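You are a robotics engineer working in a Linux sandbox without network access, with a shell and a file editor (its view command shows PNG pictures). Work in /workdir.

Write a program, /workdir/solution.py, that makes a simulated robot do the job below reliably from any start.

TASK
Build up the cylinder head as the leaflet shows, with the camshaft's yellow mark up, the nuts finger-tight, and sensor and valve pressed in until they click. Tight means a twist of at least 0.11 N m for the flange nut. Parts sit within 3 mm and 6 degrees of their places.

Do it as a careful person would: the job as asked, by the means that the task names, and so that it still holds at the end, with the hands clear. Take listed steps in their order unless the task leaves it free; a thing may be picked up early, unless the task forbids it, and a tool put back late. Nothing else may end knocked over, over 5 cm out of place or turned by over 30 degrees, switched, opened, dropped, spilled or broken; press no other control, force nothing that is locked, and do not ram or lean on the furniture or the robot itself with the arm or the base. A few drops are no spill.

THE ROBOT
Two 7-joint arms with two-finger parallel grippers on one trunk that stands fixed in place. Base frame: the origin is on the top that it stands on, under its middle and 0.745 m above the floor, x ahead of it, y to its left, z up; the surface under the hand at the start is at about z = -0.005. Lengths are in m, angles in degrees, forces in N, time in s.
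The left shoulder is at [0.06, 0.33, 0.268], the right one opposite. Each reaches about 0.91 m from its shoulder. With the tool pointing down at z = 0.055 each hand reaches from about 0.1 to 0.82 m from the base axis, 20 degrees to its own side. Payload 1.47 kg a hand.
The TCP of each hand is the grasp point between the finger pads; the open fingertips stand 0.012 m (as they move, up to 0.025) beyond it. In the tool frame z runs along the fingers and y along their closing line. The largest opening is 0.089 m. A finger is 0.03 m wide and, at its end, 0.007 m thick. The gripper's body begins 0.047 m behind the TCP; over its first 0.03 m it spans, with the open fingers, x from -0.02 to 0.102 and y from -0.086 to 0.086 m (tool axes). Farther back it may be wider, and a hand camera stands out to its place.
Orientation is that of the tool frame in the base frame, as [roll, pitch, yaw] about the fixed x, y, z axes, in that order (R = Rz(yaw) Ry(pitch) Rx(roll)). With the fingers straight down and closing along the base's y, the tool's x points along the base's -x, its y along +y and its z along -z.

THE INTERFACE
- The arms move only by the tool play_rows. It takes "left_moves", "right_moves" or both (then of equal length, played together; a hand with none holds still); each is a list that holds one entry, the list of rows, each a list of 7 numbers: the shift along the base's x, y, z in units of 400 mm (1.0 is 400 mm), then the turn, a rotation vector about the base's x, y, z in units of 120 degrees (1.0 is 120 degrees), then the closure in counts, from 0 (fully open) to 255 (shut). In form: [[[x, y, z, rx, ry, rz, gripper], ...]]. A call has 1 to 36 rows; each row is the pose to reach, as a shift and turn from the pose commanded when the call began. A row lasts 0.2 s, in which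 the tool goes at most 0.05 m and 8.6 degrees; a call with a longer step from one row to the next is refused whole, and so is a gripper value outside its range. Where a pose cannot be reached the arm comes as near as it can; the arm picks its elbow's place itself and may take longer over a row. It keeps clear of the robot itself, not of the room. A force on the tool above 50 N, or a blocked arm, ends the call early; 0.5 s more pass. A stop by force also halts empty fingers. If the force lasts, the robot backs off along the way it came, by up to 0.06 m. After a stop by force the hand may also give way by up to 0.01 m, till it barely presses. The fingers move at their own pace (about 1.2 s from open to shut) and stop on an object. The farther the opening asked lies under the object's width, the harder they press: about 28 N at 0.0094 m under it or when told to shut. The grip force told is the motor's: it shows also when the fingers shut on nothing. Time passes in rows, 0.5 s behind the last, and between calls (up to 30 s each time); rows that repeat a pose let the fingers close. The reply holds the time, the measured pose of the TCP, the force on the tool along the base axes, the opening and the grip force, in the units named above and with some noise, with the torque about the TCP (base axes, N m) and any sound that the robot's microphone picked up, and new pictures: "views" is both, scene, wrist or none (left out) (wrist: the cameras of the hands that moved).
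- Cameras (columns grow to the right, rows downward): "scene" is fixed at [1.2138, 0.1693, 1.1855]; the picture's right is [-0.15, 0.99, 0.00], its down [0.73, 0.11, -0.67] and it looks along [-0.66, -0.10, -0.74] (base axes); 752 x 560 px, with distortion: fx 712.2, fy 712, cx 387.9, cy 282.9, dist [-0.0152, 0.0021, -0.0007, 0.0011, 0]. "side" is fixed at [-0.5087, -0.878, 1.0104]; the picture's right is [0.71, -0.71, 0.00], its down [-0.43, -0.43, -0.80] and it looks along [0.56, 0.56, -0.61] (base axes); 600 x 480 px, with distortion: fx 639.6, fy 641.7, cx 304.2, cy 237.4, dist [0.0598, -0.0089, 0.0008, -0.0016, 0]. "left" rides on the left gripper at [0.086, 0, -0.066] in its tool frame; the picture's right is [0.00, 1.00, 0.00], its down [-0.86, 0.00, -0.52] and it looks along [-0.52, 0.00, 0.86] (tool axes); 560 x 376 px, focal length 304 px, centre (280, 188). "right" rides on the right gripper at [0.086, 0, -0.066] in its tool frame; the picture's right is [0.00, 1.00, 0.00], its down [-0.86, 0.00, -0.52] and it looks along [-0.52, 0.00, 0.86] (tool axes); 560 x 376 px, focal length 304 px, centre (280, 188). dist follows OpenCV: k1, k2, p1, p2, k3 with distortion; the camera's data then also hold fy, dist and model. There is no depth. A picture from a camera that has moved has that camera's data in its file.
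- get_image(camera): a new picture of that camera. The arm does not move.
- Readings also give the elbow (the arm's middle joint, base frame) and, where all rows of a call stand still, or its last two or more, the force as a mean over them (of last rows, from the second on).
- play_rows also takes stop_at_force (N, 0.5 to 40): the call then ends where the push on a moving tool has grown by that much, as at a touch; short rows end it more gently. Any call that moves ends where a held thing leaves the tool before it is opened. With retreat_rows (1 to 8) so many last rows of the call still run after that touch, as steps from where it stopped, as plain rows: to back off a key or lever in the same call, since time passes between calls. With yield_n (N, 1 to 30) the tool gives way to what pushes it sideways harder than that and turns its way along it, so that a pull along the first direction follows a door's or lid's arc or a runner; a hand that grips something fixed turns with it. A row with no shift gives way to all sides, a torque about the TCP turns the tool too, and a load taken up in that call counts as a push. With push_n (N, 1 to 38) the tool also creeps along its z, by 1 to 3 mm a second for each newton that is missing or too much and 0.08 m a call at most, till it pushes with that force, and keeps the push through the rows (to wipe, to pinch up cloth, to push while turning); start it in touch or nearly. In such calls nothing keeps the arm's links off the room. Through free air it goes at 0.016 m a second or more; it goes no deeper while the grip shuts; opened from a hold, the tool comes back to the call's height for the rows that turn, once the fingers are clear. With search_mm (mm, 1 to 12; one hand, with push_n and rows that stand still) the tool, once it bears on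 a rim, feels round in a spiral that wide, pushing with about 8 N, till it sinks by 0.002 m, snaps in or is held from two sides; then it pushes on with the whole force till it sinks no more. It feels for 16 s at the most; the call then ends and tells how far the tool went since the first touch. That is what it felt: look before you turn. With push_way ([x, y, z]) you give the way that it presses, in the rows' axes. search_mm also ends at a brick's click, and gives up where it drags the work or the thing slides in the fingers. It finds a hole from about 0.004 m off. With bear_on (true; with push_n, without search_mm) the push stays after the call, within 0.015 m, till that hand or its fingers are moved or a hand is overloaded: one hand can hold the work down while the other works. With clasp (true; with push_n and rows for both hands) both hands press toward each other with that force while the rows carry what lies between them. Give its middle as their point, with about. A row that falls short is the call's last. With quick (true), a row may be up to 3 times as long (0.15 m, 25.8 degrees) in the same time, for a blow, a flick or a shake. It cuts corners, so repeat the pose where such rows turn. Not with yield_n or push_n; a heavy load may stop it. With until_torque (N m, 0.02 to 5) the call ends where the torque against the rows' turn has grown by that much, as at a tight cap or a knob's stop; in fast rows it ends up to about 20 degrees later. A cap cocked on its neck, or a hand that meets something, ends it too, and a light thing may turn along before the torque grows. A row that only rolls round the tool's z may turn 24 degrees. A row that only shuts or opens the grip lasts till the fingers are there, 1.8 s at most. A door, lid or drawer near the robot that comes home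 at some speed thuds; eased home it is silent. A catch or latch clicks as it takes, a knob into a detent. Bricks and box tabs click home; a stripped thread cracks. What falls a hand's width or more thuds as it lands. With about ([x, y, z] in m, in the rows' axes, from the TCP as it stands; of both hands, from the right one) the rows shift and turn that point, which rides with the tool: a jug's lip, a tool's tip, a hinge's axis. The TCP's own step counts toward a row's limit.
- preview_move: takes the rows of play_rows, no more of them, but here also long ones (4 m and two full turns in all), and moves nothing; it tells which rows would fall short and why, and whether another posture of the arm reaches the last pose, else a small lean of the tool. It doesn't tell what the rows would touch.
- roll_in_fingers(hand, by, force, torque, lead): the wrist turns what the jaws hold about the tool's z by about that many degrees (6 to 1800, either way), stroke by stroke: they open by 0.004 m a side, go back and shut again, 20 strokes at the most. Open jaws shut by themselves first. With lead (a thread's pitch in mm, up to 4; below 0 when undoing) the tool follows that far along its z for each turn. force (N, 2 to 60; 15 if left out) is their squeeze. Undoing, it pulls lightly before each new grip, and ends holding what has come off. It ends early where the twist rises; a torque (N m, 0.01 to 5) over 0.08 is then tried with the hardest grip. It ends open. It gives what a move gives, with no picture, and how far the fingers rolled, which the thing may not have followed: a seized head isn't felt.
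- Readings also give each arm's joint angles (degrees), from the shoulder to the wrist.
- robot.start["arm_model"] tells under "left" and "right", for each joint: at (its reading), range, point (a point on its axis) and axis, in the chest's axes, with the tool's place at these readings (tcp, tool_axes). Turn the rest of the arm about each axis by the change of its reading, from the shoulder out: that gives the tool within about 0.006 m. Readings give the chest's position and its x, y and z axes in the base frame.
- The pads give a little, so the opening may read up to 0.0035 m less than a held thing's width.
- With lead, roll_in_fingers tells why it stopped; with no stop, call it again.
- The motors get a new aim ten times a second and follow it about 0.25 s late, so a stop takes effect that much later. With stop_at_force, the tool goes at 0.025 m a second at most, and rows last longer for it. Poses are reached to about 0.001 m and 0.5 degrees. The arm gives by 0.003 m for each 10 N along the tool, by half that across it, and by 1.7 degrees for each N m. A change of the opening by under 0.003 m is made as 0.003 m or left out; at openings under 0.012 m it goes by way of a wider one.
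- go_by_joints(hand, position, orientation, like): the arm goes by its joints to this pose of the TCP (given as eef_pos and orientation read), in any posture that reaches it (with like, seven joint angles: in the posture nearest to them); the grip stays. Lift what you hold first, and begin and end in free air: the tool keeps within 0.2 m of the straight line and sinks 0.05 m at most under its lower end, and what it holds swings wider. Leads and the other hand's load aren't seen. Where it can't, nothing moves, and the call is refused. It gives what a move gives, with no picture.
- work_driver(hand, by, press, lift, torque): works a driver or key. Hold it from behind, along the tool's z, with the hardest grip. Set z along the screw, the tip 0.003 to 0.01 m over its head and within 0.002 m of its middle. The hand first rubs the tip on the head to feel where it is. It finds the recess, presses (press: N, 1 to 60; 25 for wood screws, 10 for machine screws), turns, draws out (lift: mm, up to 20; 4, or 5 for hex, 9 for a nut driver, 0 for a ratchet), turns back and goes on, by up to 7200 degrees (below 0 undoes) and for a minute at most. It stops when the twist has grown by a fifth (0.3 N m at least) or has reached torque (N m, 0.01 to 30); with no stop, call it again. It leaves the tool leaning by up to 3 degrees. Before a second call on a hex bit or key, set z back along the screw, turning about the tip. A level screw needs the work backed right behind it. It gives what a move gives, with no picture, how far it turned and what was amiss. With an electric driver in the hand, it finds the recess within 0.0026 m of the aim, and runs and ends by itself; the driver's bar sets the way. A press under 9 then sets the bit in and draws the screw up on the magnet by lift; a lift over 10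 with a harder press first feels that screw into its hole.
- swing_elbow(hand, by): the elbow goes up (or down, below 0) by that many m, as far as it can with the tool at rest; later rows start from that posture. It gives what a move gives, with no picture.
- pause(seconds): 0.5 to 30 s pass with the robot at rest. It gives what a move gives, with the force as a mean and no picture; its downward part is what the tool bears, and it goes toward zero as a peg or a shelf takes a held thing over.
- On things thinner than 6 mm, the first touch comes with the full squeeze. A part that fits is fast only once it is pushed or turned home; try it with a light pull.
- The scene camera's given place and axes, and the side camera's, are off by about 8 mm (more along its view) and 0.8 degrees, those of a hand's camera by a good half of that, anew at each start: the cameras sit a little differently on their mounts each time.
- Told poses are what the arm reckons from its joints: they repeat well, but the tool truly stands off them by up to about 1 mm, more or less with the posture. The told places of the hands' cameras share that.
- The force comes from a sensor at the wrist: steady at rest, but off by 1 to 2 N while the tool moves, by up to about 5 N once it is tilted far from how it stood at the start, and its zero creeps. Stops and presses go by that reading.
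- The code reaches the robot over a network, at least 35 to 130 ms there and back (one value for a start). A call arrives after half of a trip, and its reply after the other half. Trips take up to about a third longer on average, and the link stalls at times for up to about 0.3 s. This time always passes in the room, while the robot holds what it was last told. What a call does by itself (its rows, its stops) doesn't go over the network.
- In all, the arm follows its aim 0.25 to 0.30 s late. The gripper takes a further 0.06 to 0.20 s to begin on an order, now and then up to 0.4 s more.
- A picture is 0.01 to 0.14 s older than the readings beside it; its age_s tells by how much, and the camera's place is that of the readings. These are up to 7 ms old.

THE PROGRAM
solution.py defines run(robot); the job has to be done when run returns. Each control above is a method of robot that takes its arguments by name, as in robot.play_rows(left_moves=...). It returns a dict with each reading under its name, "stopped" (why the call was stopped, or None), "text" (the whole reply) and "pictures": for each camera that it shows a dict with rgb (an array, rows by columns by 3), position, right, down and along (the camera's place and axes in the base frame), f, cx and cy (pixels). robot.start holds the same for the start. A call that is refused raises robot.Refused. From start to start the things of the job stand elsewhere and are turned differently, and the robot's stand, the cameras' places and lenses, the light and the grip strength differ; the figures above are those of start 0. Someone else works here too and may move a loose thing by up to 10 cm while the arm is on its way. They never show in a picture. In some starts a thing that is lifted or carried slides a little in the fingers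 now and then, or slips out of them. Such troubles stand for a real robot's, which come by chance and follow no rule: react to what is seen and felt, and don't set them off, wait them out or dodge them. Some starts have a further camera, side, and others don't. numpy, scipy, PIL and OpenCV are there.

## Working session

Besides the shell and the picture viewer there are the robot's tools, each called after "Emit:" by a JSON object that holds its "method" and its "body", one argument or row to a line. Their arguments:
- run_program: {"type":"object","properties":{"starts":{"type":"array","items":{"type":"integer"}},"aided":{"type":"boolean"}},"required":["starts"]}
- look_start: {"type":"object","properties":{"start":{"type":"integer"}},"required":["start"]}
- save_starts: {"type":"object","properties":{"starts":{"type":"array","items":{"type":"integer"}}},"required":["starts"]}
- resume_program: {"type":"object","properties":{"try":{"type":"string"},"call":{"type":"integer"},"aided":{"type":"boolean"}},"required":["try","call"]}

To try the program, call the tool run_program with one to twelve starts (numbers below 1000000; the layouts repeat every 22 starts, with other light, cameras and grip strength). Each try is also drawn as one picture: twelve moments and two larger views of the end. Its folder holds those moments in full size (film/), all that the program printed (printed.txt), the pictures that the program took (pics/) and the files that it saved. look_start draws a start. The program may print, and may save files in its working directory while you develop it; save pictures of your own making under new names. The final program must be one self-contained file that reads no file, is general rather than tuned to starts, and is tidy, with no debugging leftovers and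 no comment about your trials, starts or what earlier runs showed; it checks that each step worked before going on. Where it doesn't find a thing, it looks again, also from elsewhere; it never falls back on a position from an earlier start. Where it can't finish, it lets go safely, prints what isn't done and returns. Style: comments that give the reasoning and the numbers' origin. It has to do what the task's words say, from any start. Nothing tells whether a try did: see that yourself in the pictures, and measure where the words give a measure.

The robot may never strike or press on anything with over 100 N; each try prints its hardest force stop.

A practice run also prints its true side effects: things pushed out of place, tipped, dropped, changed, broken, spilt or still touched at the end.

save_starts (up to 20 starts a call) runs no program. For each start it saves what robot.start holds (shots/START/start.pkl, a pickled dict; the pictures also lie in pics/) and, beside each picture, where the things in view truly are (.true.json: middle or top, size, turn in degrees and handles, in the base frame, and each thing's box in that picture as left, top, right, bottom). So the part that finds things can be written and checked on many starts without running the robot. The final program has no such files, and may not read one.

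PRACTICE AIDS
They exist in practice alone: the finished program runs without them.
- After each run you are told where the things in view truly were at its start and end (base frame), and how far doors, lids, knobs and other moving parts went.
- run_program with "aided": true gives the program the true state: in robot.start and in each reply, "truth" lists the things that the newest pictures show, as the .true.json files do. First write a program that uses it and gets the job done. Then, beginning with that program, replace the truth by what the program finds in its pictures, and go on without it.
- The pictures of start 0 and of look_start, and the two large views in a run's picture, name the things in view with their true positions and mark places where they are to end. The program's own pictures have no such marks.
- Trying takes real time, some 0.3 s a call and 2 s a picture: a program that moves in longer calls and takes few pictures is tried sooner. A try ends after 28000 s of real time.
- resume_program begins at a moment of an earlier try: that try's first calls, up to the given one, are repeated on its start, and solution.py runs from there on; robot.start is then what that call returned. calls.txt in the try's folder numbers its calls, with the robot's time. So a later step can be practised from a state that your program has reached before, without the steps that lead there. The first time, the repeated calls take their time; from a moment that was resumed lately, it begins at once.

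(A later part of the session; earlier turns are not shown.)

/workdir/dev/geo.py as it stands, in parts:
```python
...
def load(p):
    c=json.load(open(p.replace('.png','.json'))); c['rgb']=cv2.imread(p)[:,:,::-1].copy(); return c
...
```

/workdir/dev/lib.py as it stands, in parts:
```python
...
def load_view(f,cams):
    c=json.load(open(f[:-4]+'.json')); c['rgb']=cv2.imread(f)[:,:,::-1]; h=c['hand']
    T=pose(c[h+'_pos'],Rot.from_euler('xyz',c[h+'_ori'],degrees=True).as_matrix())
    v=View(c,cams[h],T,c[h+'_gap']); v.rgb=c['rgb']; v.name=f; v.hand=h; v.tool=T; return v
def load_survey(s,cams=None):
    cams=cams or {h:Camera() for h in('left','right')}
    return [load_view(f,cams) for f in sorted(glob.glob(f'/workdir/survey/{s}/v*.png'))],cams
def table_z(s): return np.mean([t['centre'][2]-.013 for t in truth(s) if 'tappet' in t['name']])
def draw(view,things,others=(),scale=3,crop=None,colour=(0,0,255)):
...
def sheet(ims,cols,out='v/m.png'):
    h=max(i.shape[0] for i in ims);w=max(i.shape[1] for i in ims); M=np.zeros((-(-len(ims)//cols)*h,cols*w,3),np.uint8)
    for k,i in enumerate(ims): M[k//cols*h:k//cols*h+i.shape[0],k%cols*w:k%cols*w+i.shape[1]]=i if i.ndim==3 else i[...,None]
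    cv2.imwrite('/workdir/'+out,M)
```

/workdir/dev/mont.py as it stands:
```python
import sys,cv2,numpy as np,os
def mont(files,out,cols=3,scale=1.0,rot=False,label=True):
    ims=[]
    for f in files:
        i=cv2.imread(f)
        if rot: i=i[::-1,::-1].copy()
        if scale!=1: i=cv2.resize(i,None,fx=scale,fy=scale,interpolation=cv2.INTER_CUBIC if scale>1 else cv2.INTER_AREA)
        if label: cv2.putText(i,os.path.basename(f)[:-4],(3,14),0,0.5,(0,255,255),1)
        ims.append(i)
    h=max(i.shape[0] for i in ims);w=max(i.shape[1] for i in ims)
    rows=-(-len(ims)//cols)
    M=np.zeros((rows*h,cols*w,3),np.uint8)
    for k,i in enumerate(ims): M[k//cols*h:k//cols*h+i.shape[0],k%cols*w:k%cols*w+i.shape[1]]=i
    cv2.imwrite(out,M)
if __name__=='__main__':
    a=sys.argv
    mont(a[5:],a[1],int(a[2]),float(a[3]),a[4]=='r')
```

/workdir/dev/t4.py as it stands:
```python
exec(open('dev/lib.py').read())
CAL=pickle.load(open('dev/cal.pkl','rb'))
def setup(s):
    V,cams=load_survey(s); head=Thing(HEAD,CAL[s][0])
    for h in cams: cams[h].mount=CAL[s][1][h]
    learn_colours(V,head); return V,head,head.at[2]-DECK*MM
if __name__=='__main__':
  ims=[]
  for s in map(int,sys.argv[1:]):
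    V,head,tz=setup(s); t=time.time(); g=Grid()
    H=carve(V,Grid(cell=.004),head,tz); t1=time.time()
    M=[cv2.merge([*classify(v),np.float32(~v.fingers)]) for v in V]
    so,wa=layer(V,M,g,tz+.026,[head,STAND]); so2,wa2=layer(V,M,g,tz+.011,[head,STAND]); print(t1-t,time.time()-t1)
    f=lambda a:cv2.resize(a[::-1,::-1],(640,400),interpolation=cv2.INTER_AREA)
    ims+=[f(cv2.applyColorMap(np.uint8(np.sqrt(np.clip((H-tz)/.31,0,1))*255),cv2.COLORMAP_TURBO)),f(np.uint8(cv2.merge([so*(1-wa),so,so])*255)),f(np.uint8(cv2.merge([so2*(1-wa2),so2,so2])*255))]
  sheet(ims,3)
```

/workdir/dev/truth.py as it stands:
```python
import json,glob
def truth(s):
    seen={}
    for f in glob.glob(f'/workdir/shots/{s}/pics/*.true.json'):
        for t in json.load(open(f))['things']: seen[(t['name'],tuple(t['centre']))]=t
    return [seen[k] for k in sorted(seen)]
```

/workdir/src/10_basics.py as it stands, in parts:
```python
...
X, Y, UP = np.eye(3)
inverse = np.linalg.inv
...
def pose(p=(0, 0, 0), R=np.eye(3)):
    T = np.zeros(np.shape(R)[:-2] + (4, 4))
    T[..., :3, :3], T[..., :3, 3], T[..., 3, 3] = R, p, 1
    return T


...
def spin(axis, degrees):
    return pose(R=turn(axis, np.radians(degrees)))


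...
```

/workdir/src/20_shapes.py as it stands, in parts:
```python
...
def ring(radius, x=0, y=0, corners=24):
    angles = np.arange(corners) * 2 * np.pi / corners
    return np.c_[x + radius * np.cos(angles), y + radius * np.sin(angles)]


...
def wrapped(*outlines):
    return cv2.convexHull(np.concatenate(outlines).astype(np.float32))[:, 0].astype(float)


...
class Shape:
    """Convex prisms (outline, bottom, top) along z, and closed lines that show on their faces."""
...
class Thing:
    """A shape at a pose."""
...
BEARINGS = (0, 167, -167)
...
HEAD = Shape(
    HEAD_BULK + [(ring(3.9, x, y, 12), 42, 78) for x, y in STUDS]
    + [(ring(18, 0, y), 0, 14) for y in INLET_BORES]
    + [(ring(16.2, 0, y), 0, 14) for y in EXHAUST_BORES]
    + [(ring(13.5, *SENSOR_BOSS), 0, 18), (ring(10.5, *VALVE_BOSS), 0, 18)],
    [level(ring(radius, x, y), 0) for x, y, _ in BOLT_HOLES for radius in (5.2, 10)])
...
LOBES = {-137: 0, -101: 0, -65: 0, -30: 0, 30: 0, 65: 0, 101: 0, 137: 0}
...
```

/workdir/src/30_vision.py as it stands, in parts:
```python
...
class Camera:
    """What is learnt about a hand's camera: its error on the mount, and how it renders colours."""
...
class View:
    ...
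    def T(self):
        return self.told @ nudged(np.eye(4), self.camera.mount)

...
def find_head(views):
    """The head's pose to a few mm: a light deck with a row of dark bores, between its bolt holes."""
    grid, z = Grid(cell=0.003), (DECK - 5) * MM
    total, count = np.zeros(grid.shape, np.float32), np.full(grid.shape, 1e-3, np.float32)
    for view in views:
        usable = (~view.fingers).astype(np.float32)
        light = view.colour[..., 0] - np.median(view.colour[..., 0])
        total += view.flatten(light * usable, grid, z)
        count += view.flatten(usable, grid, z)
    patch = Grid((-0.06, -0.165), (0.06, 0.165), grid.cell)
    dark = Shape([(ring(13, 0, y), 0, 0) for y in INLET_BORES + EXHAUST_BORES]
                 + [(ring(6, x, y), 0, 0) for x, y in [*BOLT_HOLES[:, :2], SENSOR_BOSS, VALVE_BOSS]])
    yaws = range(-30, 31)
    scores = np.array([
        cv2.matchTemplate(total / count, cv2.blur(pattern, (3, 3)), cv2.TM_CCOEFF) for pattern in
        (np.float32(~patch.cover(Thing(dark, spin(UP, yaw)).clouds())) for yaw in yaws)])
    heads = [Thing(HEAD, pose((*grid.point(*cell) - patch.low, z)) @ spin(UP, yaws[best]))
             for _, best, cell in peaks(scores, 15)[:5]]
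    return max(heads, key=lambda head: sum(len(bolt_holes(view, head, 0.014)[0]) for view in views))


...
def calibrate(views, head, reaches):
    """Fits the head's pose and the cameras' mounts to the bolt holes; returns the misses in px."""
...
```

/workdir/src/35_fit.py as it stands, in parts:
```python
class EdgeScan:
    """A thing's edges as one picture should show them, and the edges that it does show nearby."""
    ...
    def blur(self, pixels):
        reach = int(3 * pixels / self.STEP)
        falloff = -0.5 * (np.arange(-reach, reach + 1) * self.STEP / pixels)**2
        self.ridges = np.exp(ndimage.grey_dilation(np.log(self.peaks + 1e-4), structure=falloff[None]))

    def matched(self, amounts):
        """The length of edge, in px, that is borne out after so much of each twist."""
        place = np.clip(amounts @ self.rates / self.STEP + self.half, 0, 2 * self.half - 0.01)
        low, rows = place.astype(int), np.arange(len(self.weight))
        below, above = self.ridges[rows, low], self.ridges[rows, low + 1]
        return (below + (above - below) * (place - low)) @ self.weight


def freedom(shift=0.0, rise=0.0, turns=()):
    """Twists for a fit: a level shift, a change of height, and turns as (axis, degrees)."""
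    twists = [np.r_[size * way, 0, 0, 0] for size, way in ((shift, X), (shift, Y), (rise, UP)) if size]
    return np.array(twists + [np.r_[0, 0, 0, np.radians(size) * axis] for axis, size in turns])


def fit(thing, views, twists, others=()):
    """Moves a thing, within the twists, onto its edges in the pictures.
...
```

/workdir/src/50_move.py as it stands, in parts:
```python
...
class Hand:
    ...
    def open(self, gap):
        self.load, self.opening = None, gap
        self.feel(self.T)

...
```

Emit:
{"method": "run_program", "body": {
  "starts": [0,2,3,6,11,12,15,16],
  "aided": true
}}

```text
start 0: the program ran to its end; ended at 208 s after 143 calls; force stops 0; side effects: none; picture: runs/024_start0/film.png
truly, at the start (base frame, m): exhaust tappet middle [0.234, 0.34, 0.008], turned -69.0 degrees; inlet tappet middle [0.353, 0.438, 0.008], turned -10.0 degrees; inlet tappet middle [0.509, 0.204, 0.008], turned 87.0 degrees; exhaust tappet middle [0.29, 0.315, 0.008], turned 175.0 degrees; exhaust tappet middle [0.259, 0.554, 0.008], turned -17.0 degrees; inlet tappet middle [0.538, 0.354, 0.008], turned 62.0 degrees; inlet tappet middle [0.244, 0.266, 0.008], turned 120.0 degrees; exhaust tappet middle [0.243, 0.401, 0.008], turned -116.0 degrees; camshaft middle [0.108, 0.014, 0.034], turned -96.0 degrees; bearing cap middle [0.505, -0.094, 0.008], turned 160.0 degrees; bearing cap middle [0.176, -0.196, 0.008], turned 164.0 degrees; bearing cap middle [0.241, -0.265, 0.008], turned -153.0 degrees; flange nut middle [0.439, -0.03, 0.001], turned -34.0 degrees; flange nut middle [0.352, -0.484, 0.001], turned -48.0 degrees; flange nut middle [0.17, -0.403, 0.001], turned 45.0 degrees; flange nut middle [0.299, -0.314, 0.001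], turned -20.0 degrees
truly, at the end (base frame, m): exhaust tappet middle [0.234, 0.34, 0.008], turned -69.0 degrees; inlet tappet middle [0.353, 0.438, 0.008], turned -10.0 degrees; inlet tappet middle [0.509, 0.204, 0.008], turned 87.0 degrees; exhaust tappet middle [0.29, 0.315, 0.008], turned 175.0 degrees; exhaust tappet middle [0.259, 0.554, 0.008], turned -17.0 degrees; inlet tappet middle [0.538, 0.354, 0.008], turned 62.0 degrees; inlet tappet middle [0.244, 0.266, 0.008], turned 120.0 degrees; exhaust tappet middle [0.243, 0.401, 0.008], turned -116.0 degrees; camshaft middle [0.108, 0.014, 0.034], turned -96.0 degrees; bearing cap middle [0.505, -0.094, 0.008], turned 160.0 degrees; bearing cap middle [0.176, -0.196, 0.008], turned 164.0 degrees; bearing cap middle [0.241, -0.265, 0.008], turned -153.0 degrees; flange nut middle [0.439, -0.03, 0.001], turned -34.0 degrees; flange nut middle [0.352, -0.484, 0.001], turned -48.0 degrees; flange nut middle [0.17, -0.403, 0.001], turned 45.0 degrees; flange nut middle [0.299, -0.314, 0.001], turned -20.0 degrees
[ 0.30773827 -0.00369533  0.09358521] -2.5940525352537662 49 0.11639541716849996
[ 0.30798601 -0.00398139  0.09386806] -2.5163550246038078 95 0.3442021283299609 [array([-0.0049, -0.001 , -0.0007,  0.0086, -0.0003, -0.0001]), array([ 0.0021, -0.0008, -0.004 , -0.0002,  0.0128, -0.0003])] 177.7
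touch left -1.03 1.4 0.4 0.0
touch right -1.13 0.8 0.3 0.0
cpu 9.220936319

start 2: the program ran to its end; ended at 201 s after 144 calls; force stops 0; side effects: none; picture: runs/024_start2/film.png
truly, at the start (base frame, m): exhaust tappet middle [0.287, 0.274, 0.005], turned -43.0 degrees; inlet tappet middle [0.543, 0.318, 0.005], turned 33.0 degrees; inlet tappet middle [0.417, 0.49, 0.005], turned -31.0 degrees; exhaust tappet middle [0.316, 0.093, 0.005], turned 89.0 degrees; exhaust tappet middle [0.34, 0.585, 0.005], turned 145.0 degrees; inlet tappet middle [0.311, 0.344, 0.005], turned -153.0 degrees; inlet tappet middle [0.102, 0.505, 0.005], turned -49.0 degrees; exhaust tappet middle [0.542, 0.48, 0.005], turned 169.0 degrees; camshaft middle [0.136, -0.015, 0.013], turned 79.0 degrees; bearing cap middle [0.396, -0.235, 0.005], turned 101.0 degrees; bearing cap middle [0.366, -0.122, 0.005], turned -63.0 degrees; bearing cap middle [0.424, -0.341, 0.005], turned -107.0 degrees; flange nut middle [0.261, -0.275, -0.002], turned -96.0 degrees; flange nut middle [0.229, -0.028, -0.002], turned 108.0 degrees; flange nut middle [0.563, -0.02, -0.002], turned 127.0 degrees; flange nut middle [0.179, -0.047, -0.002], turned -70.0 degrees
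truly, at the end (base frame, m): exhaust tappet middle [0.287, 0.274, 0.005], turned -43.0 degrees; inlet tappet middle [0.543, 0.318, 0.005], turned 33.0 degrees; inlet tappet middle [0.417, 0.49, 0.005], turned -31.0 degrees; exhaust tappet middle [0.316, 0.093, 0.005], turned 89.0 degrees; exhaust tappet middle [0.34, 0.585, 0.005], turned 145.0 degrees; inlet tappet middle [0.311, 0.344, 0.005], turned -153.0 degrees; inlet tappet middle [0.102, 0.505, 0.005], turned -49.0 degrees; exhaust tappet middle [0.542, 0.48, 0.005], turned 169.0 degrees; camshaft middle [0.136, -0.015, 0.013], turned 79.0 degrees; bearing cap middle [0.396, -0.235, 0.005], turned 101.0 degrees; bearing cap middle [0.366, -0.122, 0.005], turned -63.0 degrees; bearing cap middle [0.424, -0.341, 0.005], turned -107.0 degrees; flange nut middle [0.261, -0.275, -0.002], turned -96.0 degrees; flange nut middle [0.229, -0.028, -0.002], turned 108.0 degrees; flange nut middle [0.563, -0.02, -0.002], turned 127.0 degrees; flange nut middle [0.179, -0.047, -0.002], turned -70.0 degrees
[0.40883456 0.10091726 0.09212998] 0.21314914687830175 50 0.15879431754516837
[0.40858842 0.10109977 0.09125897] 0.09230844070619498 94 0.2890536056483384 [array([-0.0014, -0.0032,  0.0007,  0.0026,  0.0005, -0.0002]), array([ 0.0025, -0.003 , -0.0086,  0.0005,  0.0033, -0.009 ])] 164.4
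touch left -1.02 0.5 -0.4 0.0
touch right -0.72 0.6 0.0 0.0
cpu 8.926403235

start 3: the program ran to its end; ended at 190 s after 141 calls; force stops 0; side effects: none; picture: runs/024_start3/film.png
truly, at the start (base frame, m): exhaust tappet middle [0.332, 0.46, 0.008], turned 111.0 degrees; inlet tappet middle [0.434, 0.089, 0.008], turned 177.0 degrees; inlet tappet middle [0.55, 0.368, 0.008], turned -46.0 degrees; exhaust tappet middle [0.147, 0.163, 0.008], turned 32.0 degrees; exhaust tappet middle [0.567, 0.236, 0.008], turned -116.0 degrees; inlet tappet middle [0.509, 0.16, 0.008], turned 80.0 degrees; inlet tappet middle [0.073, 0.246, 0.008], turned 109.0 degrees; exhaust tappet middle [0.354, 0.389, 0.008], turned -59.0 degrees; camshaft middle [0.242, 0.055, 0.034], turned -94.0 degrees; bearing cap middle [0.362, -0.311, 0.008], turned 71.0 degrees; bearing cap middle [0.334, -0.462, 0.008], turned -12.0 degrees; bearing cap middle [0.155, -0.259, 0.008], turned 62.0 degrees; flange nut middle [0.085, -0.155, 0.001], turned 10.0 degrees; flange nut middle [0.237, -0.424, 0.001], turned -54.0 degrees; flange nut middle [0.231, -0.231, 0.001], turned 177.0 degrees; flange nut middle [0.302, -0.253, 0.001], turned -108.0 degrees
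truly, at the end (base frame, m): exhaust tappet middle [0.332, 0.46, 0.008], turned 111.0 degrees; inlet tappet middle [0.434, 0.089, 0.008], turned 177.0 degrees; inlet tappet middle [0.55, 0.368, 0.008], turned -46.0 degrees; exhaust tappet middle [0.147, 0.163, 0.008], turned 32.0 degrees; exhaust tappet middle [0.567, 0.236, 0.008], turned -116.0 degrees; inlet tappet middle [0.509, 0.16, 0.008], turned 80.0 degrees; inlet tappet middle [0.073, 0.246, 0.008], turned 109.0 degrees; exhaust tappet middle [0.354, 0.389, 0.008], turned -59.0 degrees; camshaft middle [0.242, 0.055, 0.034], turned -94.0 degrees; bearing cap middle [0.362, -0.311, 0.008], turned 71.0 degrees; bearing cap middle [0.334, -0.462, 0.008], turned -12.0 degrees; bearing cap middle [0.155, -0.259, 0.008], turned 62.0 degrees; flange nut middle [0.085, -0.155, 0.001], turned 10.0 degrees; flange nut middle [0.237, -0.424, 0.001], turned -54.0 degrees; flange nut middle [0.231, -0.231, 0.001], turned 177.0 degrees; flange nut middle [0.302, -0.253, 0.001], turned -108.0 degrees
[0.34436566 0.03523257 0.09414504] -1.9532625171045117 50 0.13114669927532913
[0.34449223 0.0350092  0.09396458] -1.9272462567672661 96 0.17781466320070707 [array([ 0.0042, -0.0043, -0.0048,  0.0025, -0.0018, -0.0031]), array([-0.0023, -0.0009, -0.005 ,  0.004 , -0.0007, -0.0102])] 162.4
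touch left -0.82 0.1 -0.4 0.0
touch right -0.82 0.1 -0.1 0.0
cpu 9.13595764

start 6: the program ran to its end; ended at 195 s after 143 calls; force stops 0; side effects: none; picture: runs/024_start6/film.png
truly, at the start (base frame, m): exhaust tappet middle [0.157, -0.023, 0.013], turned 134.0 degrees; inlet tappet middle [0.229, 0.257, 0.013], turned -126.0 degrees; inlet tappet middle [0.543, 0.153, 0.013], turned -64.0 degrees; exhaust tappet middle [0.165, 0.12, 0.013], turned -149.0 degrees; exhaust tappet middle [0.252, 0.176, 0.013], turned 33.0 degrees; inlet tappet middle [0.303, 0.425, 0.013], turned -139.0 degrees; inlet tappet middle [0.465, 0.402, 0.013], turned 91.0 degrees; exhaust tappet middle [0.356, 0.183, 0.013], turned -139.0 degrees; camshaft middle [0.238, -0.05, 0.039], turned -88.0 degrees; bearing cap middle [0.552, -0.018, 0.013], turned -37.0 degrees; bearing cap middle [0.152, -0.423, 0.013], turned 55.0 degrees; bearing cap middle [0.392, -0.351, 0.013], turned -102.0 degrees; flange nut middle [0.179, -0.309, 0.006], turned 6.0 degrees; flange nut middle [0.353, -0.441, 0.006], turned -175.0 degrees; flange nut middle [0.152, -0.195, 0.006], turned 36.0 degrees; flange nut middle [0.268, -0.405, 0.006], turned 6.0 degrees
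truly, at the end (base frame, m): exhaust tappet middle [0.157, -0.023, 0.013], turned 134.0 degrees; inlet tappet middle [0.229, 0.257, 0.013], turned -126.0 degrees; inlet tappet middle [0.543, 0.153, 0.013], turned -64.0 degrees; exhaust tappet middle [0.165, 0.12, 0.013], turned -149.0 degrees; exhaust tappet middle [0.252, 0.176, 0.013], turned 33.0 degrees; inlet tappet middle [0.303, 0.425, 0.013], turned -139.0 degrees; inlet tappet middle [0.465, 0.402, 0.013], turned 91.0 degrees; exhaust tappet middle [0.356, 0.183, 0.013], turned -139.0 degrees; camshaft middle [0.238, -0.05, 0.039], turned -88.0 degrees; bearing cap middle [0.552, -0.018, 0.013], turned -37.0 degrees; bearing cap middle [0.152, -0.423, 0.013], turned 55.0 degrees; bearing cap middle [0.392, -0.351, 0.013], turned -102.0 degrees; flange nut middle [0.179, -0.309, 0.006], turned 6.0 degrees; flange nut middle [0.353, -0.441, 0.006], turned -175.0 degrees; flange nut middle [0.152, -0.195, 0.006], turned 36.0 degrees; flange nut middle [0.268, -0.405, 0.006], turned 6.0 degrees
[ 0.38884606 -0.05235229  0.09880793] 2.1995548173145365 51 0.17559391244563355
[ 0.38842507 -0.05182218  0.09823173] 2.281386701366836 96 0.27270506023472907 [array([-0.0034,  0.001 ,  0.0026, -0.0001, -0.0008,  0.0014]), array([-0.0017,  0.0019, -0.0013, -0.0055,  0.0005, -0.0024])] 166.9
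touch left -1.39 0.9 0.2 0.0
touch right -0.49 0.4 0.1 0.0
cpu 8.737429178

start 11: the program ran to its end; ended at 199 s after 142 calls; force stops 0; side effects: none; picture: runs/024_start11/film.png
truly, at the start (base frame, m): exhaust tappet middle [0.566, 0.224, 0.011], turned 1.0 degrees; inlet tappet middle [0.216, 0.263, 0.011], turned 71.0 degrees; inlet tappet middle [0.326, 0.264, 0.011], turned 24.0 degrees; exhaust tappet middle [0.562, 0.016, 0.011], turned -19.0 degrees; exhaust tappet middle [0.452, 0.341, 0.011], turned -43.0 degrees; inlet tappet middle [0.531, 0.087, 0.011], turned 14.0 degrees; inlet tappet middle [0.347, 0.082, 0.011], turned -104.0 degrees; exhaust tappet middle [0.268, 0.051, 0.011], turned 107.0 degrees; camshaft middle [0.158, 0.041, 0.018], turned -80.0 degrees; bearing cap middle [0.453, -0.539, 0.011], turned -3.0 degrees; bearing cap middle [0.102, -0.239, 0.011], turned -132.0 degrees; bearing cap middle [0.204, -0.315, 0.011], turned 97.0 degrees; flange nut middle [0.524, -0.159, 0.004], turned -104.0 degrees; flange nut middle [0.51, -0.349, 0.004], turned 97.0 degrees; flange nut middle [0.348, -0.421, 0.004], turned -141.0 degrees; flange nut middle [0.357, -0.36, 0.004], turned 155.0 degrees
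truly, at the end (base frame, m): exhaust tappet middle [0.566, 0.224, 0.011], turned 1.0 degrees; inlet tappet middle [0.216, 0.263, 0.011], turned 71.0 degrees; inlet tappet middle [0.326, 0.264, 0.011], turned 24.0 degrees; exhaust tappet middle [0.562, 0.016, 0.011], turned -19.0 degrees; exhaust tappet middle [0.452, 0.341, 0.011], turned -43.0 degrees; inlet tappet middle [0.531, 0.087, 0.011], turned 14.0 degrees; inlet tappet middle [0.347, 0.082, 0.011], turned -104.0 degrees; exhaust tappet middle [0.268, 0.051, 0.011], turned 107.0 degrees; camshaft middle [0.158, 0.041, 0.018], turned -80.0 degrees; bearing cap middle [0.453, -0.539, 0.011], turned -3.0 degrees; bearing cap middle [0.102, -0.239, 0.011], turned -132.0 degrees; bearing cap middle [0.204, -0.315, 0.011], turned 97.0 degrees; flange nut middle [0.524, -0.159, 0.004], turned -104.0 degrees; flange nut middle [0.51, -0.349, 0.004], turned 97.0 degrees; flange nut middle [0.348, -0.421, 0.004], turned -141.0 degrees; flange nut middle [0.357, -0.36, 0.004], turned 155.0 degrees
[ 0.4068107  -0.14135141  0.09680084] 6.838451789990225 45 0.1331475888021501
[ 0.40647602 -0.14127696  0.09631633] 6.921785970540774 89 0.3064100099960343 [array([ 0.004 ,  0.0026,  0.0016, -0.0014, -0.0081, -0.0062]), array([ 0.0033, -0.0004,  0.0056, -0.0001,  0.0059,  0.0059])] 171.9
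touch left -1.07 0.3 -0.3 0.0
touch right 0.03 1.0 0.5 0.0
cpu 8.800781504

start 12: the program crashed; ended at 131 s after 99 calls; force stops 0; side effects: none; picture: runs/024_start12/film.png
truly, at the start (base frame, m): exhaust tappet middle [0.367, 0.211, 0.008], turned 80.0 degrees; inlet tappet middle [0.382, 0.485, 0.008], turned -119.0 degrees; inlet tappet middle [0.572, -0.016, 0.008], turned 150.0 degrees; exhaust tappet middle [0.3, 0.224, 0.008], turned -34.0 degrees; exhaust tappet middle [0.258, 0.305, 0.008], turned -155.0 degrees; inlet tappet middle [0.581, 0.237, 0.008], turned 24.0 degrees; inlet tappet middle [0.23, 0.227, 0.008], turned -39.0 degrees; exhaust tappet middle [0.626, 0.14, 0.008], turned -130.0 degrees; camshaft middle [0.189, -0.116, 0.015], turned -88.0 degrees; bearing cap middle [0.497, -0.066, 0.008], turned -58.0 degrees; bearing cap middle [0.408, -0.335, 0.008], turned -91.0 degrees; bearing cap middle [0.309, -0.286, 0.008], turned 16.0 degrees; flange nut middle [0.485, -0.262, 0.001], turned -57.0 degrees; flange nut middle [0.328, -0.377, 0.001], turned 90.0 degrees; flange nut middle [0.45, -0.403, 0.001], turned 152.0 degrees; flange nut middle [0.256, -0.161, 0.001], turned -33.0 degrees
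truly, at the end (base frame, m): exhaust tappet middle [0.367, 0.211, 0.008], turned 80.0 degrees; inlet tappet middle [0.382, 0.485, 0.008], turned -119.0 degrees; inlet tappet middle [0.572, -0.016, 0.008], turned 150.0 degrees; exhaust tappet middle [0.3, 0.224, 0.008], turned -34.0 degrees; exhaust tappet middle [0.258, 0.305, 0.008], turned -155.0 degrees; inlet tappet middle [0.581, 0.237, 0.008], turned 24.0 degrees; inlet tappet middle [0.23, 0.227, 0.008], turned -39.0 degrees; exhaust tappet middle [0.626, 0.14, 0.008], turned -130.0 degrees; camshaft middle [0.189, -0.116, 0.015], turned -88.0 degrees; bearing cap middle [0.497, -0.066, 0.008], turned -58.0 degrees; bearing cap middle [0.408, -0.335, 0.008], turned -91.0 degrees; bearing cap middle [0.309, -0.286, 0.008], turned 16.0 degrees; flange nut middle [0.485, -0.262, 0.001], turned -57.0 degrees; flange nut middle [0.328, -0.377, 0.001], turned 90.0 degrees; flange nut middle [0.45, -0.403, 0.001], turned 152.0 degrees; flange nut middle [0.256, -0.161, 0.001], turned -33.0 degrees
[-0.06721118 -0.47584     0.09229036] -2.927753828061864 1 1.670041459233102e-10
  return _methods._mean(a, axis=axis, dtype=dtype,
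  ret = ret.dtype.type(ret / rcount)
  ret = um.true_divide(
left 0 the place is out of reach
left 1 the place is out of reach
left 2 the place is out of reach
left 3 the place is out of reach
left 4 the place is out of reach
left 5 the place is out of reach
[-0.06724721 -0.47587603  0.09227765] -2.9273792205761717 1 1.0219697412834855e-10 [array([ 0.,  0., -0.,  0.,  0.,  0.]), array([-0., -0.,  0.,  0., -0.,  0.])] 130.5
Traceback (most recent call last):
  File "solution.py", line 1028, in run
    h.travel(T,room); st=h.feel(raised(T,-.012),.001,stop_at_force=3)
    ~~~~~~~~^^^^^^^^
  File "solution.py", line 932, in travel
    raise Failed('the place is out of reach')
<run_path>.Failed: the place is out of reach

start 15: the program ran to its end; ended at 185 s after 134 calls; force stops 0; side effects: none; picture: runs/024_start15/film.png
truly, at the start (base frame, m): exhaust tappet middle [0.543, 0.182, 0.009], turned -12.0 degrees; inlet tappet middle [0.3, 0.17, 0.009], turned 160.0 degrees; inlet tappet middle [0.448, 0.138, 0.009], turned -141.0 degrees; exhaust tappet middle [0.204, 0.43, 0.009], turned 71.0 degrees; exhaust tappet middle [0.176, 0.282, 0.009], turned 168.0 degrees; inlet tappet middle [0.256, 0.321, 0.009], turned -115.0 degrees; inlet tappet middle [0.552, 0.367, 0.009], turned -77.0 degrees; exhaust tappet middle [0.234, 0.212, 0.009], turned -154.0 degrees; camshaft middle [0.135, -0.069, 0.016], turned -76.0 degrees; bearing cap middle [0.151, -0.383, 0.009], turned -123.0 degrees; bearing cap middle [0.33, -0.524, 0.009], turned -137.0 degrees; bearing cap middle [0.407, -0.296, 0.009], turned -138.0 degrees; flange nut middle [0.418, -0.355, 0.002], turned 4.0 degrees; flange nut middle [0.333, -0.27, 0.002], turned -64.0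 degrees; flange nut middle [0.243, -0.435, 0.002], turned 13.0 degrees; flange nut middle [0.375, -0.422, 0.002], turned -161.0 degrees
truly, at the end (base frame, m): exhaust tappet middle [0.543, 0.182, 0.009], turned -12.0 degrees; inlet tappet middle [0.3, 0.17, 0.009], turned 160.0 degrees; inlet tappet middle [0.448, 0.138, 0.009], turned -141.0 degrees; exhaust tappet middle [0.204, 0.43, 0.009], turned 71.0 degrees; exhaust tappet middle [0.176, 0.282, 0.009], turned 168.0 degrees; inlet tappet middle [0.256, 0.321, 0.009], turned -115.0 degrees; inlet tappet middle [0.552, 0.367, 0.009], turned -77.0 degrees; exhaust tappet middle [0.234, 0.212, 0.009], turned -154.0 degrees; camshaft middle [0.135, -0.069, 0.016], turned -76.0 degrees; bearing cap middle [0.151, -0.383, 0.009], turned -123.0 degrees; bearing cap middle [0.33, -0.524, 0.009], turned -137.0 degrees; bearing cap middle [0.407, -0.296, 0.009], turned -138.0 degrees; flange nut middle [0.418, -0.355, 0.002], turned 4.0 degrees; flange nut middle [0.333, -0.27, 0.002], turned -64.0 degrees; flange nut middle [0.243, -0.435, 0.002], turned 13.0 degrees; flange nut middle [0.375, -0.422, 0.002], turned -161.0 degrees
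[ 0.35782449 -0.06597117  0.09524328] 0.9599440661301658 47 0.09255379093506676
left 5 the place is out of reach
[ 0.35859967 -0.06595175  0.0945913 ] 1.0327184534125722 90 0.45110692537350683 [array([ 0.0016, -0.006 ,  0.0004, -0.0084,  0.0068, -0.0051]), array([-0.0083,  0.    , -0.0066, -0.0129, -0.0034,  0.0098])] 158.9
touch left -0.25 0.1 -0.5 0.0
touch right -0.05 0.0 -0.3 0.0
cpu 8.537642242

start 16: the program ran to its end; ended at 198 s after 139 calls; force stops 0; side effects: none; picture: runs/024_start16/film.png
truly, at the start (base frame, m): exhaust tappet middle [0.502, 0.338, 0.004], turned -133.0 degrees; inlet tappet middle [0.558, 0.417, 0.004], turned 29.0 degrees; inlet tappet middle [0.39, 0.393, 0.004], turned 172.0 degrees; exhaust tappet middle [0.329, 0.529, 0.004], turned -3.0 degrees; exhaust tappet middle [0.212, 0.345, 0.004], turned 169.0 degrees; inlet tappet middle [0.284, 0.357, 0.004], turned -83.0 degrees; inlet tappet middle [0.408, 0.564, 0.004], turned -75.0 degrees; exhaust tappet middle [0.309, 0.415, 0.004], turned 163.0 degrees; camshaft middle [0.26, -0.088, 0.011], turned 174.0 degrees; bearing cap middle [0.112, 0.093, 0.004], turned 92.0 degrees; bearing cap middle [0.353, -0.18, 0.004], turned 78.0 degrees; bearing cap middle [0.083, -0.251, 0.004], turned -81.0 degrees; flange nut middle [0.207, -0.133, -0.003], turned -138.0 degrees; flange nut middle [0.347, -0.295, -0.003], turned 160.0 degrees; flange nut middle [0.457, -0.2, -0.003], turned 133.0 degrees; flange nut middle [0.403, -0.273, -0.003], turned 42.0 degrees
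truly, at the end (base frame, m): exhaust tappet middle [0.502, 0.338, 0.004], turned -133.0 degrees; inlet tappet middle [0.558, 0.417, 0.004], turned 29.0 degrees; inlet tappet middle [0.39, 0.393, 0.004], turned 172.0 degrees; exhaust tappet middle [0.329, 0.529, 0.004], turned -3.0 degrees; exhaust tappet middle [0.212, 0.345, 0.004], turned 169.0 degrees; inlet tappet middle [0.284, 0.357, 0.004], turned -83.0 degrees; inlet tappet middle [0.408, 0.564, 0.004], turned -75.0 degrees; exhaust tappet middle [0.309, 0.415, 0.004], turned 163.0 degrees; camshaft middle [0.26, -0.088, 0.011], turned 174.0 degrees; bearing cap middle [0.112, 0.093, 0.004], turned 92.0 degrees; bearing cap middle [0.353, -0.18, 0.004], turned 78.0 degrees; bearing cap middle [0.083, -0.251, 0.004], turned -81.0 degrees; flange nut middle [0.207, -0.133, -0.003], turned -138.0 degrees; flange nut middle [0.347, -0.295, -0.003], turned 160.0 degrees; flange nut middle [0.457, -0.2, -0.003], turned 133.0 degrees; flange nut middle [0.403, -0.273, -0.003], turned 42.0 degrees
[0.38065298 0.14793967 0.08966149] -4.9754044858267195 52 0.1721221118668924
right 5 the place is out of reach
[0.38077203 0.14725406 0.08931258] -4.988493171374729 94 0.28915953842646835 [array([ 0.0022, -0.0018,  0.0039, -0.0006,  0.0067,  0.0038]), array([ 0.0037,  0.0029,  0.0023, -0.006 ,  0.0028, -0.0005])] 166.6
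touch left -0.47 0.2 -0.4 0.0
touch right -0.57 1.2 0.3 0.0
cpu 8.780539658
```

```bash
cd /workdir; for s in 0 2 3 6 11 12 15 16; do mkdir -p survey/$((s+100)); cp runs/024_start$s/v[0-9]*.{png,json} survey/$((s+100))/; done; python dev/mont.py v/m.png 4 0.6 n survey/102/v0[012].png survey/102/v12.png survey/102/v2[0-9].png survey/102/v3*.png; sed -i "s/^def table_z(s): return np.mean(\[t\['centre'\]\[2\]-.013 for t in truth(s)/def table_z(s): return np.mean([t['centre'][2]-.013 for t in truth(s%100)/" dev/lib.py
```

```text
(no output)
```

View /workdir/v/m.png

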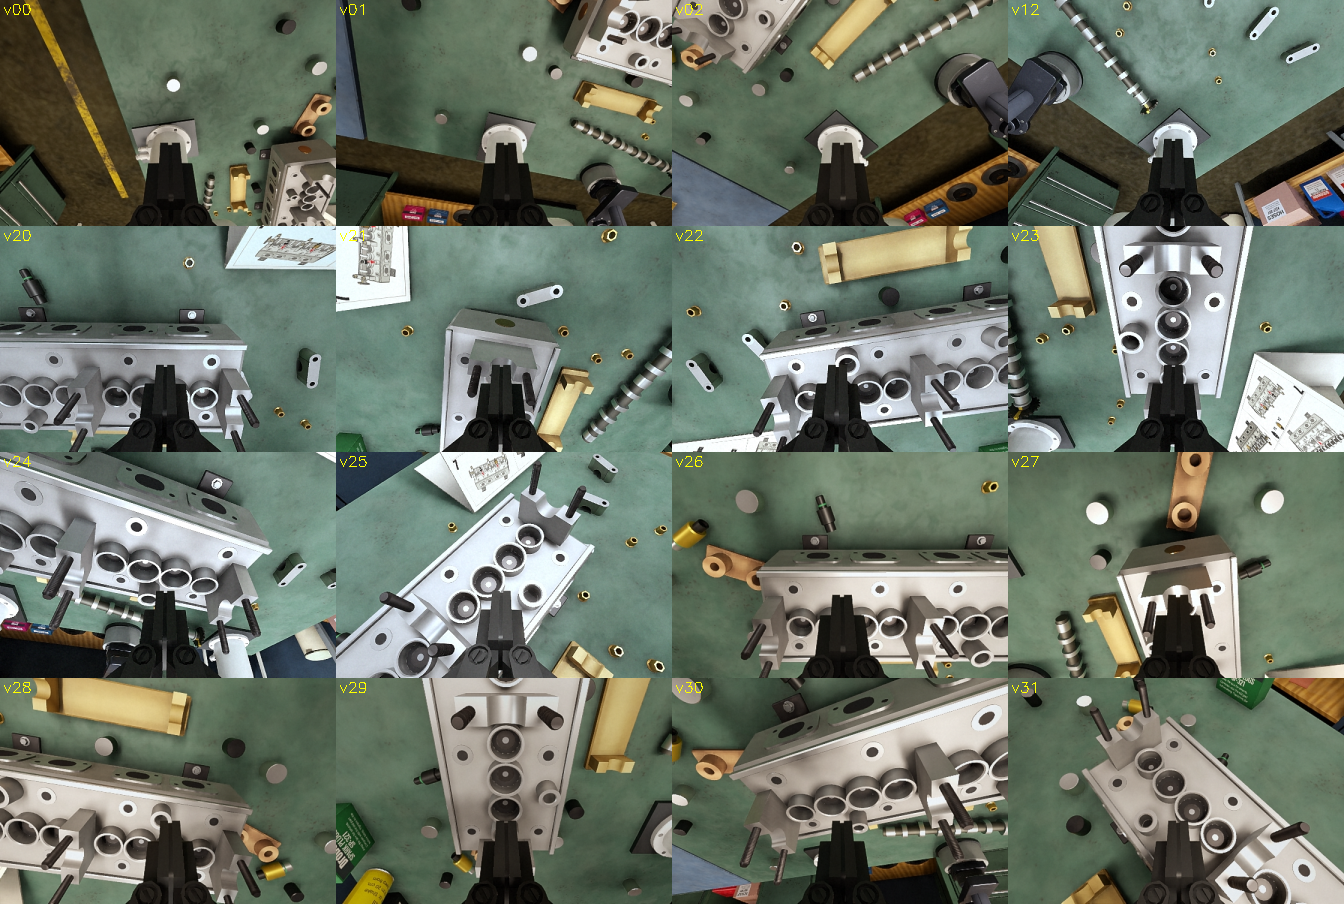

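```bash
cd /workdir; sed -i 's/grid, z = Grid(cell=0.003), (DECK - 5) \* MM/grid, z = Grid((0.12, -0.6), (0.78, 0.6), 0.003), (DECK - 5) * MM/' src/30_vision.py
cat > /tmp/a.py <<'E'
exec(open('dev/lib.py').read())
CAL=pickle.load(open('dev/cal.pkl','rb'))
op=peaks
def peaks(a,b):
    r=op(a,b); print([round(float(x[0])) for x in r[:4]],end=' '); return r
for s in (100,102,103,106,111,112,115,116,1,4,5,7,20):
    V,cams=load_survey(s); head=find_head(V[:20]); m=calibrate(V[:20],head,(.014,.005,.003))
    if s>99 and s!=112: m=calibrate(V,head,(.004,.002))
    print(s,head.at,len(m),np.percentile(m,[50,90]))
    if s>99: CAL[s]=(head.T,{h:c.mount for h,c in cams.items()})
pickle.dump(CAL,open('dev/cal.pkl','wb'))
E
python /tmp/a.py; ls runs/009_start0 runs/010_start0 | grep png | tr '\n' ' '; python -c "
import pickle; print(pickle.load(open('dev/ba0.pkl','rb')))"; cat dev/t5.py | head -30
```

```text
[245, 191, 169, 159] 100 [ 0.308  -0.004   0.0939] 92 [0.3284 0.7043]
[249, 184, 162, 160] 102 [0.4086 0.1011 0.0912] 94 [0.2825 0.7359]
[229, 184, 180, 176] 103 [0.3445 0.035  0.094 ] 95 [0.1729 0.3615]
[205, 187, 172, 168] 106 [ 0.3885 -0.0518  0.0982] 98 [0.2855 0.6421]
[209, 190, 164, 159] 111 [ 0.4065 -0.1413  0.0963] 91 [0.3006 0.6925]
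[185, 185, 149, 146] 112 [ 0.3874 -0.0256  0.0938] 52 [0.1078 0.5537]
[218, 176, 173, 167] 115 [ 0.3586 -0.066   0.0946] 89 [0.452  1.0962]
[231, 182, 177, 172] 116 [0.3808 0.1473 0.0893] 94 [0.3116 0.7213]
[287, 211, 208, 176] 1 [0.3733 0.0672 0.0913] 63 [0.1616 0.3052]
[245, 199, 158, 158] 4 [0.3871 0.0857 0.0975] 64 [0.2233 0.4084]
[249, 189, 187, 169] 5 [0.37   0.053  0.0923] 63 [0.2281 0.4264]
[280, 200, 174, 172] 7 [ 0.3751 -0.0624  0.0925] 64 [0.1413 0.2827]
[327, 228, 217, 200] 20 [0.3651 0.1477 0.089 ] 61 [0.1032 0.2306]
cam0.0475_0.png cam0.0475_0b.png film.png above.png after.png end1.png film.png near.png over.png side1.png top1.png top2.png touch.png ({'left': array([-0.00432521, -0.00164861,  0.00020702,  0.00654889, -0.00319116,
        0.00078703]), 'right': array([ 2.41591036e-03, -1.17605007e-03, -3.23933342e-03, -1.39094497e-03,
        1.22790088e-02,  6.91222141e-05])}, array([ 0.30808333, -0.00407445,  0.0934898 ]), np.float64(-0.04547454166447239))
__name__='x'
exec(open('dev/t4.py').read())
ims=[]
for s in (0,3,10,14,15,17,19,21):
    V,head,tz=setup(s); v=V[5]; c=v.camera
    light,green,warm=cv2.split(cv2.GaussianBlur(v.colour,(0,0),1.5)-np.float32(c.grey))
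    print(s,c.grey,c.bench-c.grey)
    sh=lambda a:cv2.applyColorMap(np.clip(a,0,255).astype(np.uint8),cv2.COLORMAP_TURBO)
    ims+=[cv2.resize(i,None,fx=.8,fy=.8) for i in (v.rgb[...,::-1],sh(green/(c.bench[1]-c.grey[1])*100))]
sheet(ims,4)
```

```bash
cd /workdir; python dev/mont.py v/m.png 3 0.9 n runs/010_start0/{above,near,touch,after,end1,side1,top1,top2,over}.png
```

```text
(no output)
```

View /workdir/v/m.png

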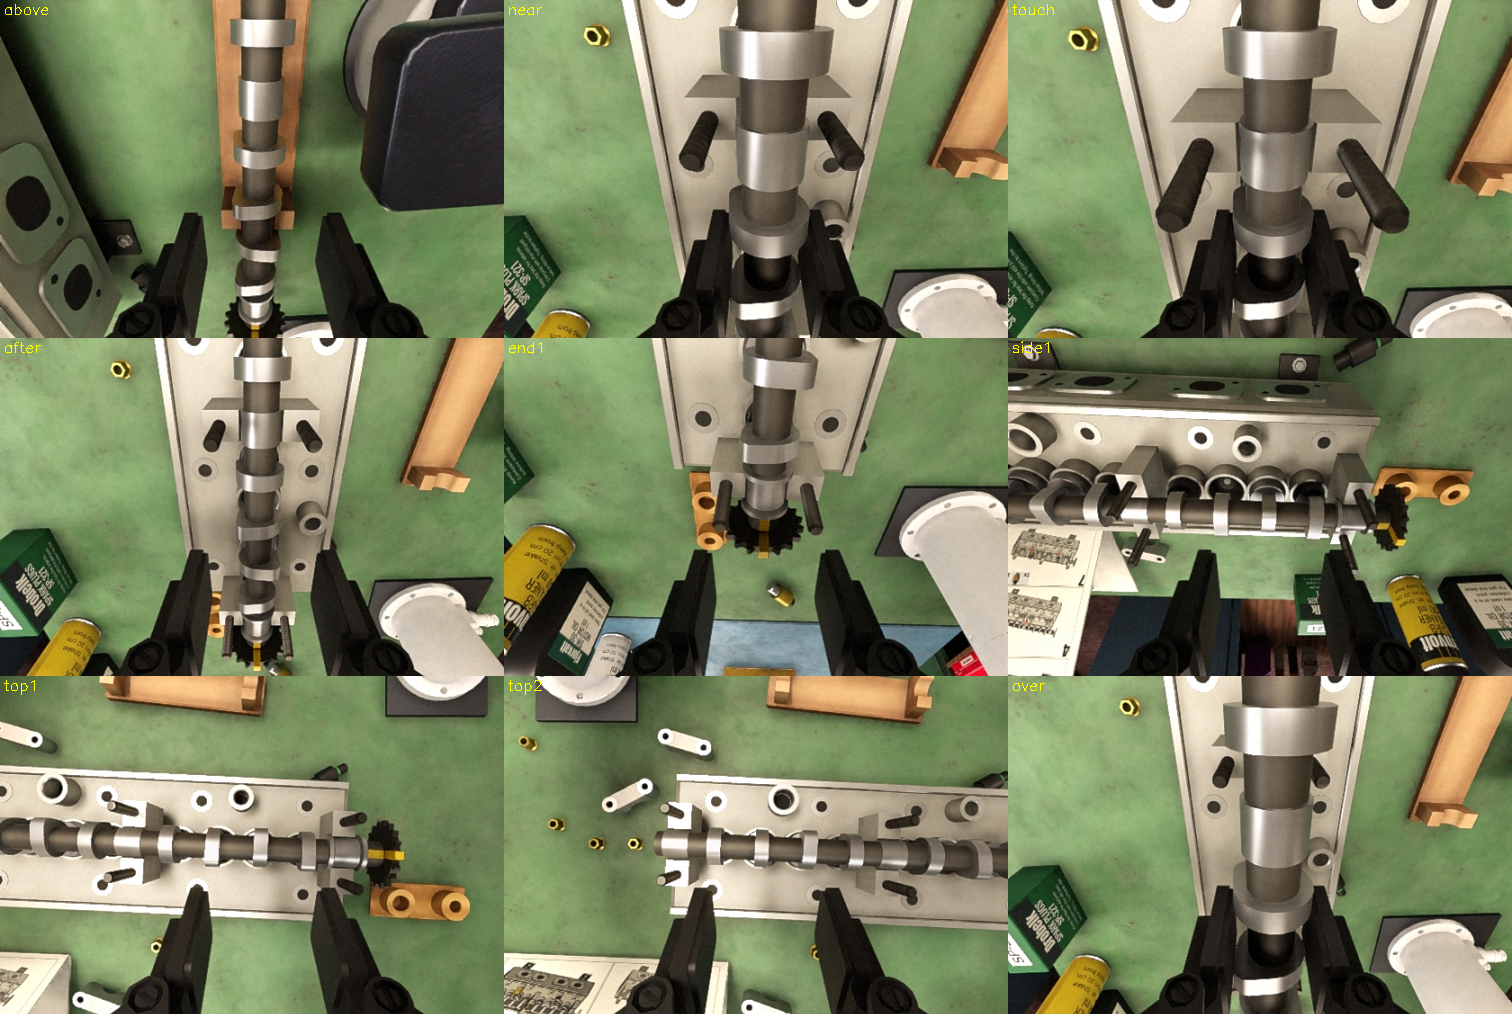

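```bash
cd /workdir; cat > dev/t8.py <<'E'
exec(open('dev/lib.py').read())
m,hp,hy=pickle.load(open('dev/ba0.pkl','rb')); cams={h:Camera() for h in m}
for h in m: cams[h].mount=m[h]
head=Thing(HEAD,pose(hp)@spin(UP,np.degrees(hy)))
V=[load_view(f'runs/010_start0/{n}.png',cams) for n in('after','end1','side1','top1','top2','touch')]
def shape(L,nose=(12,8)):
    def lobe(z,ph): return wrapped(ring(15),ring(nose[1],nose[0]*np.cos(np.radians(ph)),nose[0]*np.sin(np.radians(ph)))),z-5.5,z+5.5
    return Shape([(ring(10), -182, 195), (ring(25.5), 195, 201),(ring(14), 154, 156), (ring(14), 178, 180)]+[(ring(11), z - 10, z + 10) for z in BEARINGS]+[lobe(z,p) for z,p in L.items()])
L=dict(LOBES); c=Thing(shape(L),head.T@pose((0,0,.042))@spin(UP,180)@spin(X,90))
tw=freedom(.002,.002,[(UP,.5),(head.T[:3,0],.5)])
print(fit(c,V[:5],tw,[head]),(inverse(head.T)@c.T)[:3,3])
def score(sh):
    t=Thing(sh,c.T); a=b=0
    for v in V:
        s=EdgeScan(t,v,tw*.01,[head]); s.blur(.8); a+=s.matched(np.zeros((1,5)))[0]; b+=s.weight.sum()
    return a-.35*b
for it in range(2):
  for z in L:
    P=range(0,360,15); S=[score(shape({**L,z:p})) for p in P]; L[z]=P[np.argmax(S)]
    if it: print(z,L[z],np.round(np.array(S)-min(S)).astype(int))
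  c.shape=shape(L); print(fit(c,V[:5],tw*.5,[head]),(inverse(head.T)@c.T)[:3,3])
for n in((12,8),(13,7),(14,6),(15,5),(14,7),(15,6),(16,5),(15,7),(17,5),(11,9),(10,9),(12,9)): print(n,round(score(shape(L,n))),end=' ')
sheet([draw(v,[c],[head],2)[100:600,:] for v in (V[3],V[2],V[1],V[5])],2)
E
python dev/t8.py; python -c "
import cv2; i=cv2.imread('v/m.png'); cv2.imwrite('v/m.png',cv2.resize(i,None,fx=.8,fy=.8,interpolation=cv2.INTER_AREA))"
```

```text
(np.float64(0.6088095485321919), np.float64(29718.852136772504)) [-0.0008  0.0005  0.0415]
(np.float64(0.6642785975292729), np.float64(28220.79351021643)) [-0.0008  0.0005  0.0415]
-137 255 [ 7  5  4  1  8  7  6  7 11  0  3  6  7 10 11 14 28 28 27 27 26 12  8 12]
-101 300 [17 22 20 35 49 49 53 49 39 25  7  3  0  6 16 30 49 60 58 57 65 61 29 16]
-65 30 [31 53 93 77 69 38 12  0 23  3  3 15 18 36 43 59 78 89 92 80 67 63 37 26]
-30 300 [ 85  69  44  34  77  73  49  47  52   0  16  32  39  68  79 117 202 222 220 231 242 193 144 110]
30 225 [419 411 400  97  99  85 321  43   0  39 367 412 430 472 490 555 544 538 535 513 513 473 452 438]
65 135 [294 283  38   0  11   0 237 761 797 902 610 577 335 341 351 375 381 383 385 378 370 346 321 313]
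101 45 [ 81  91 111 142 138  98  58  56  53   0   2  28   8  23  39  68 129 125 126 127 131 125  96  96]
137 135 [ 812  803  784    0    2   18  806 1281 1358 1435 1325  853  837  843  841  865  881  885  877  883  889  859  843  835]
(np.float64(0.6642785975292729), np.float64(28220.79351021643)) [-0.0008  0.0005  0.0415]
(12, 8) 12595 (13, 7) 12686 (14, 6) 12711 (15, 5) 12700 (14, 7) 12427 (15, 6) 12515 (16, 5) 12569 (15, 7) 12297 (17, 5) 12408 (11, 9) 12528 (10, 9) 12707 (12, 9) 12283 
```

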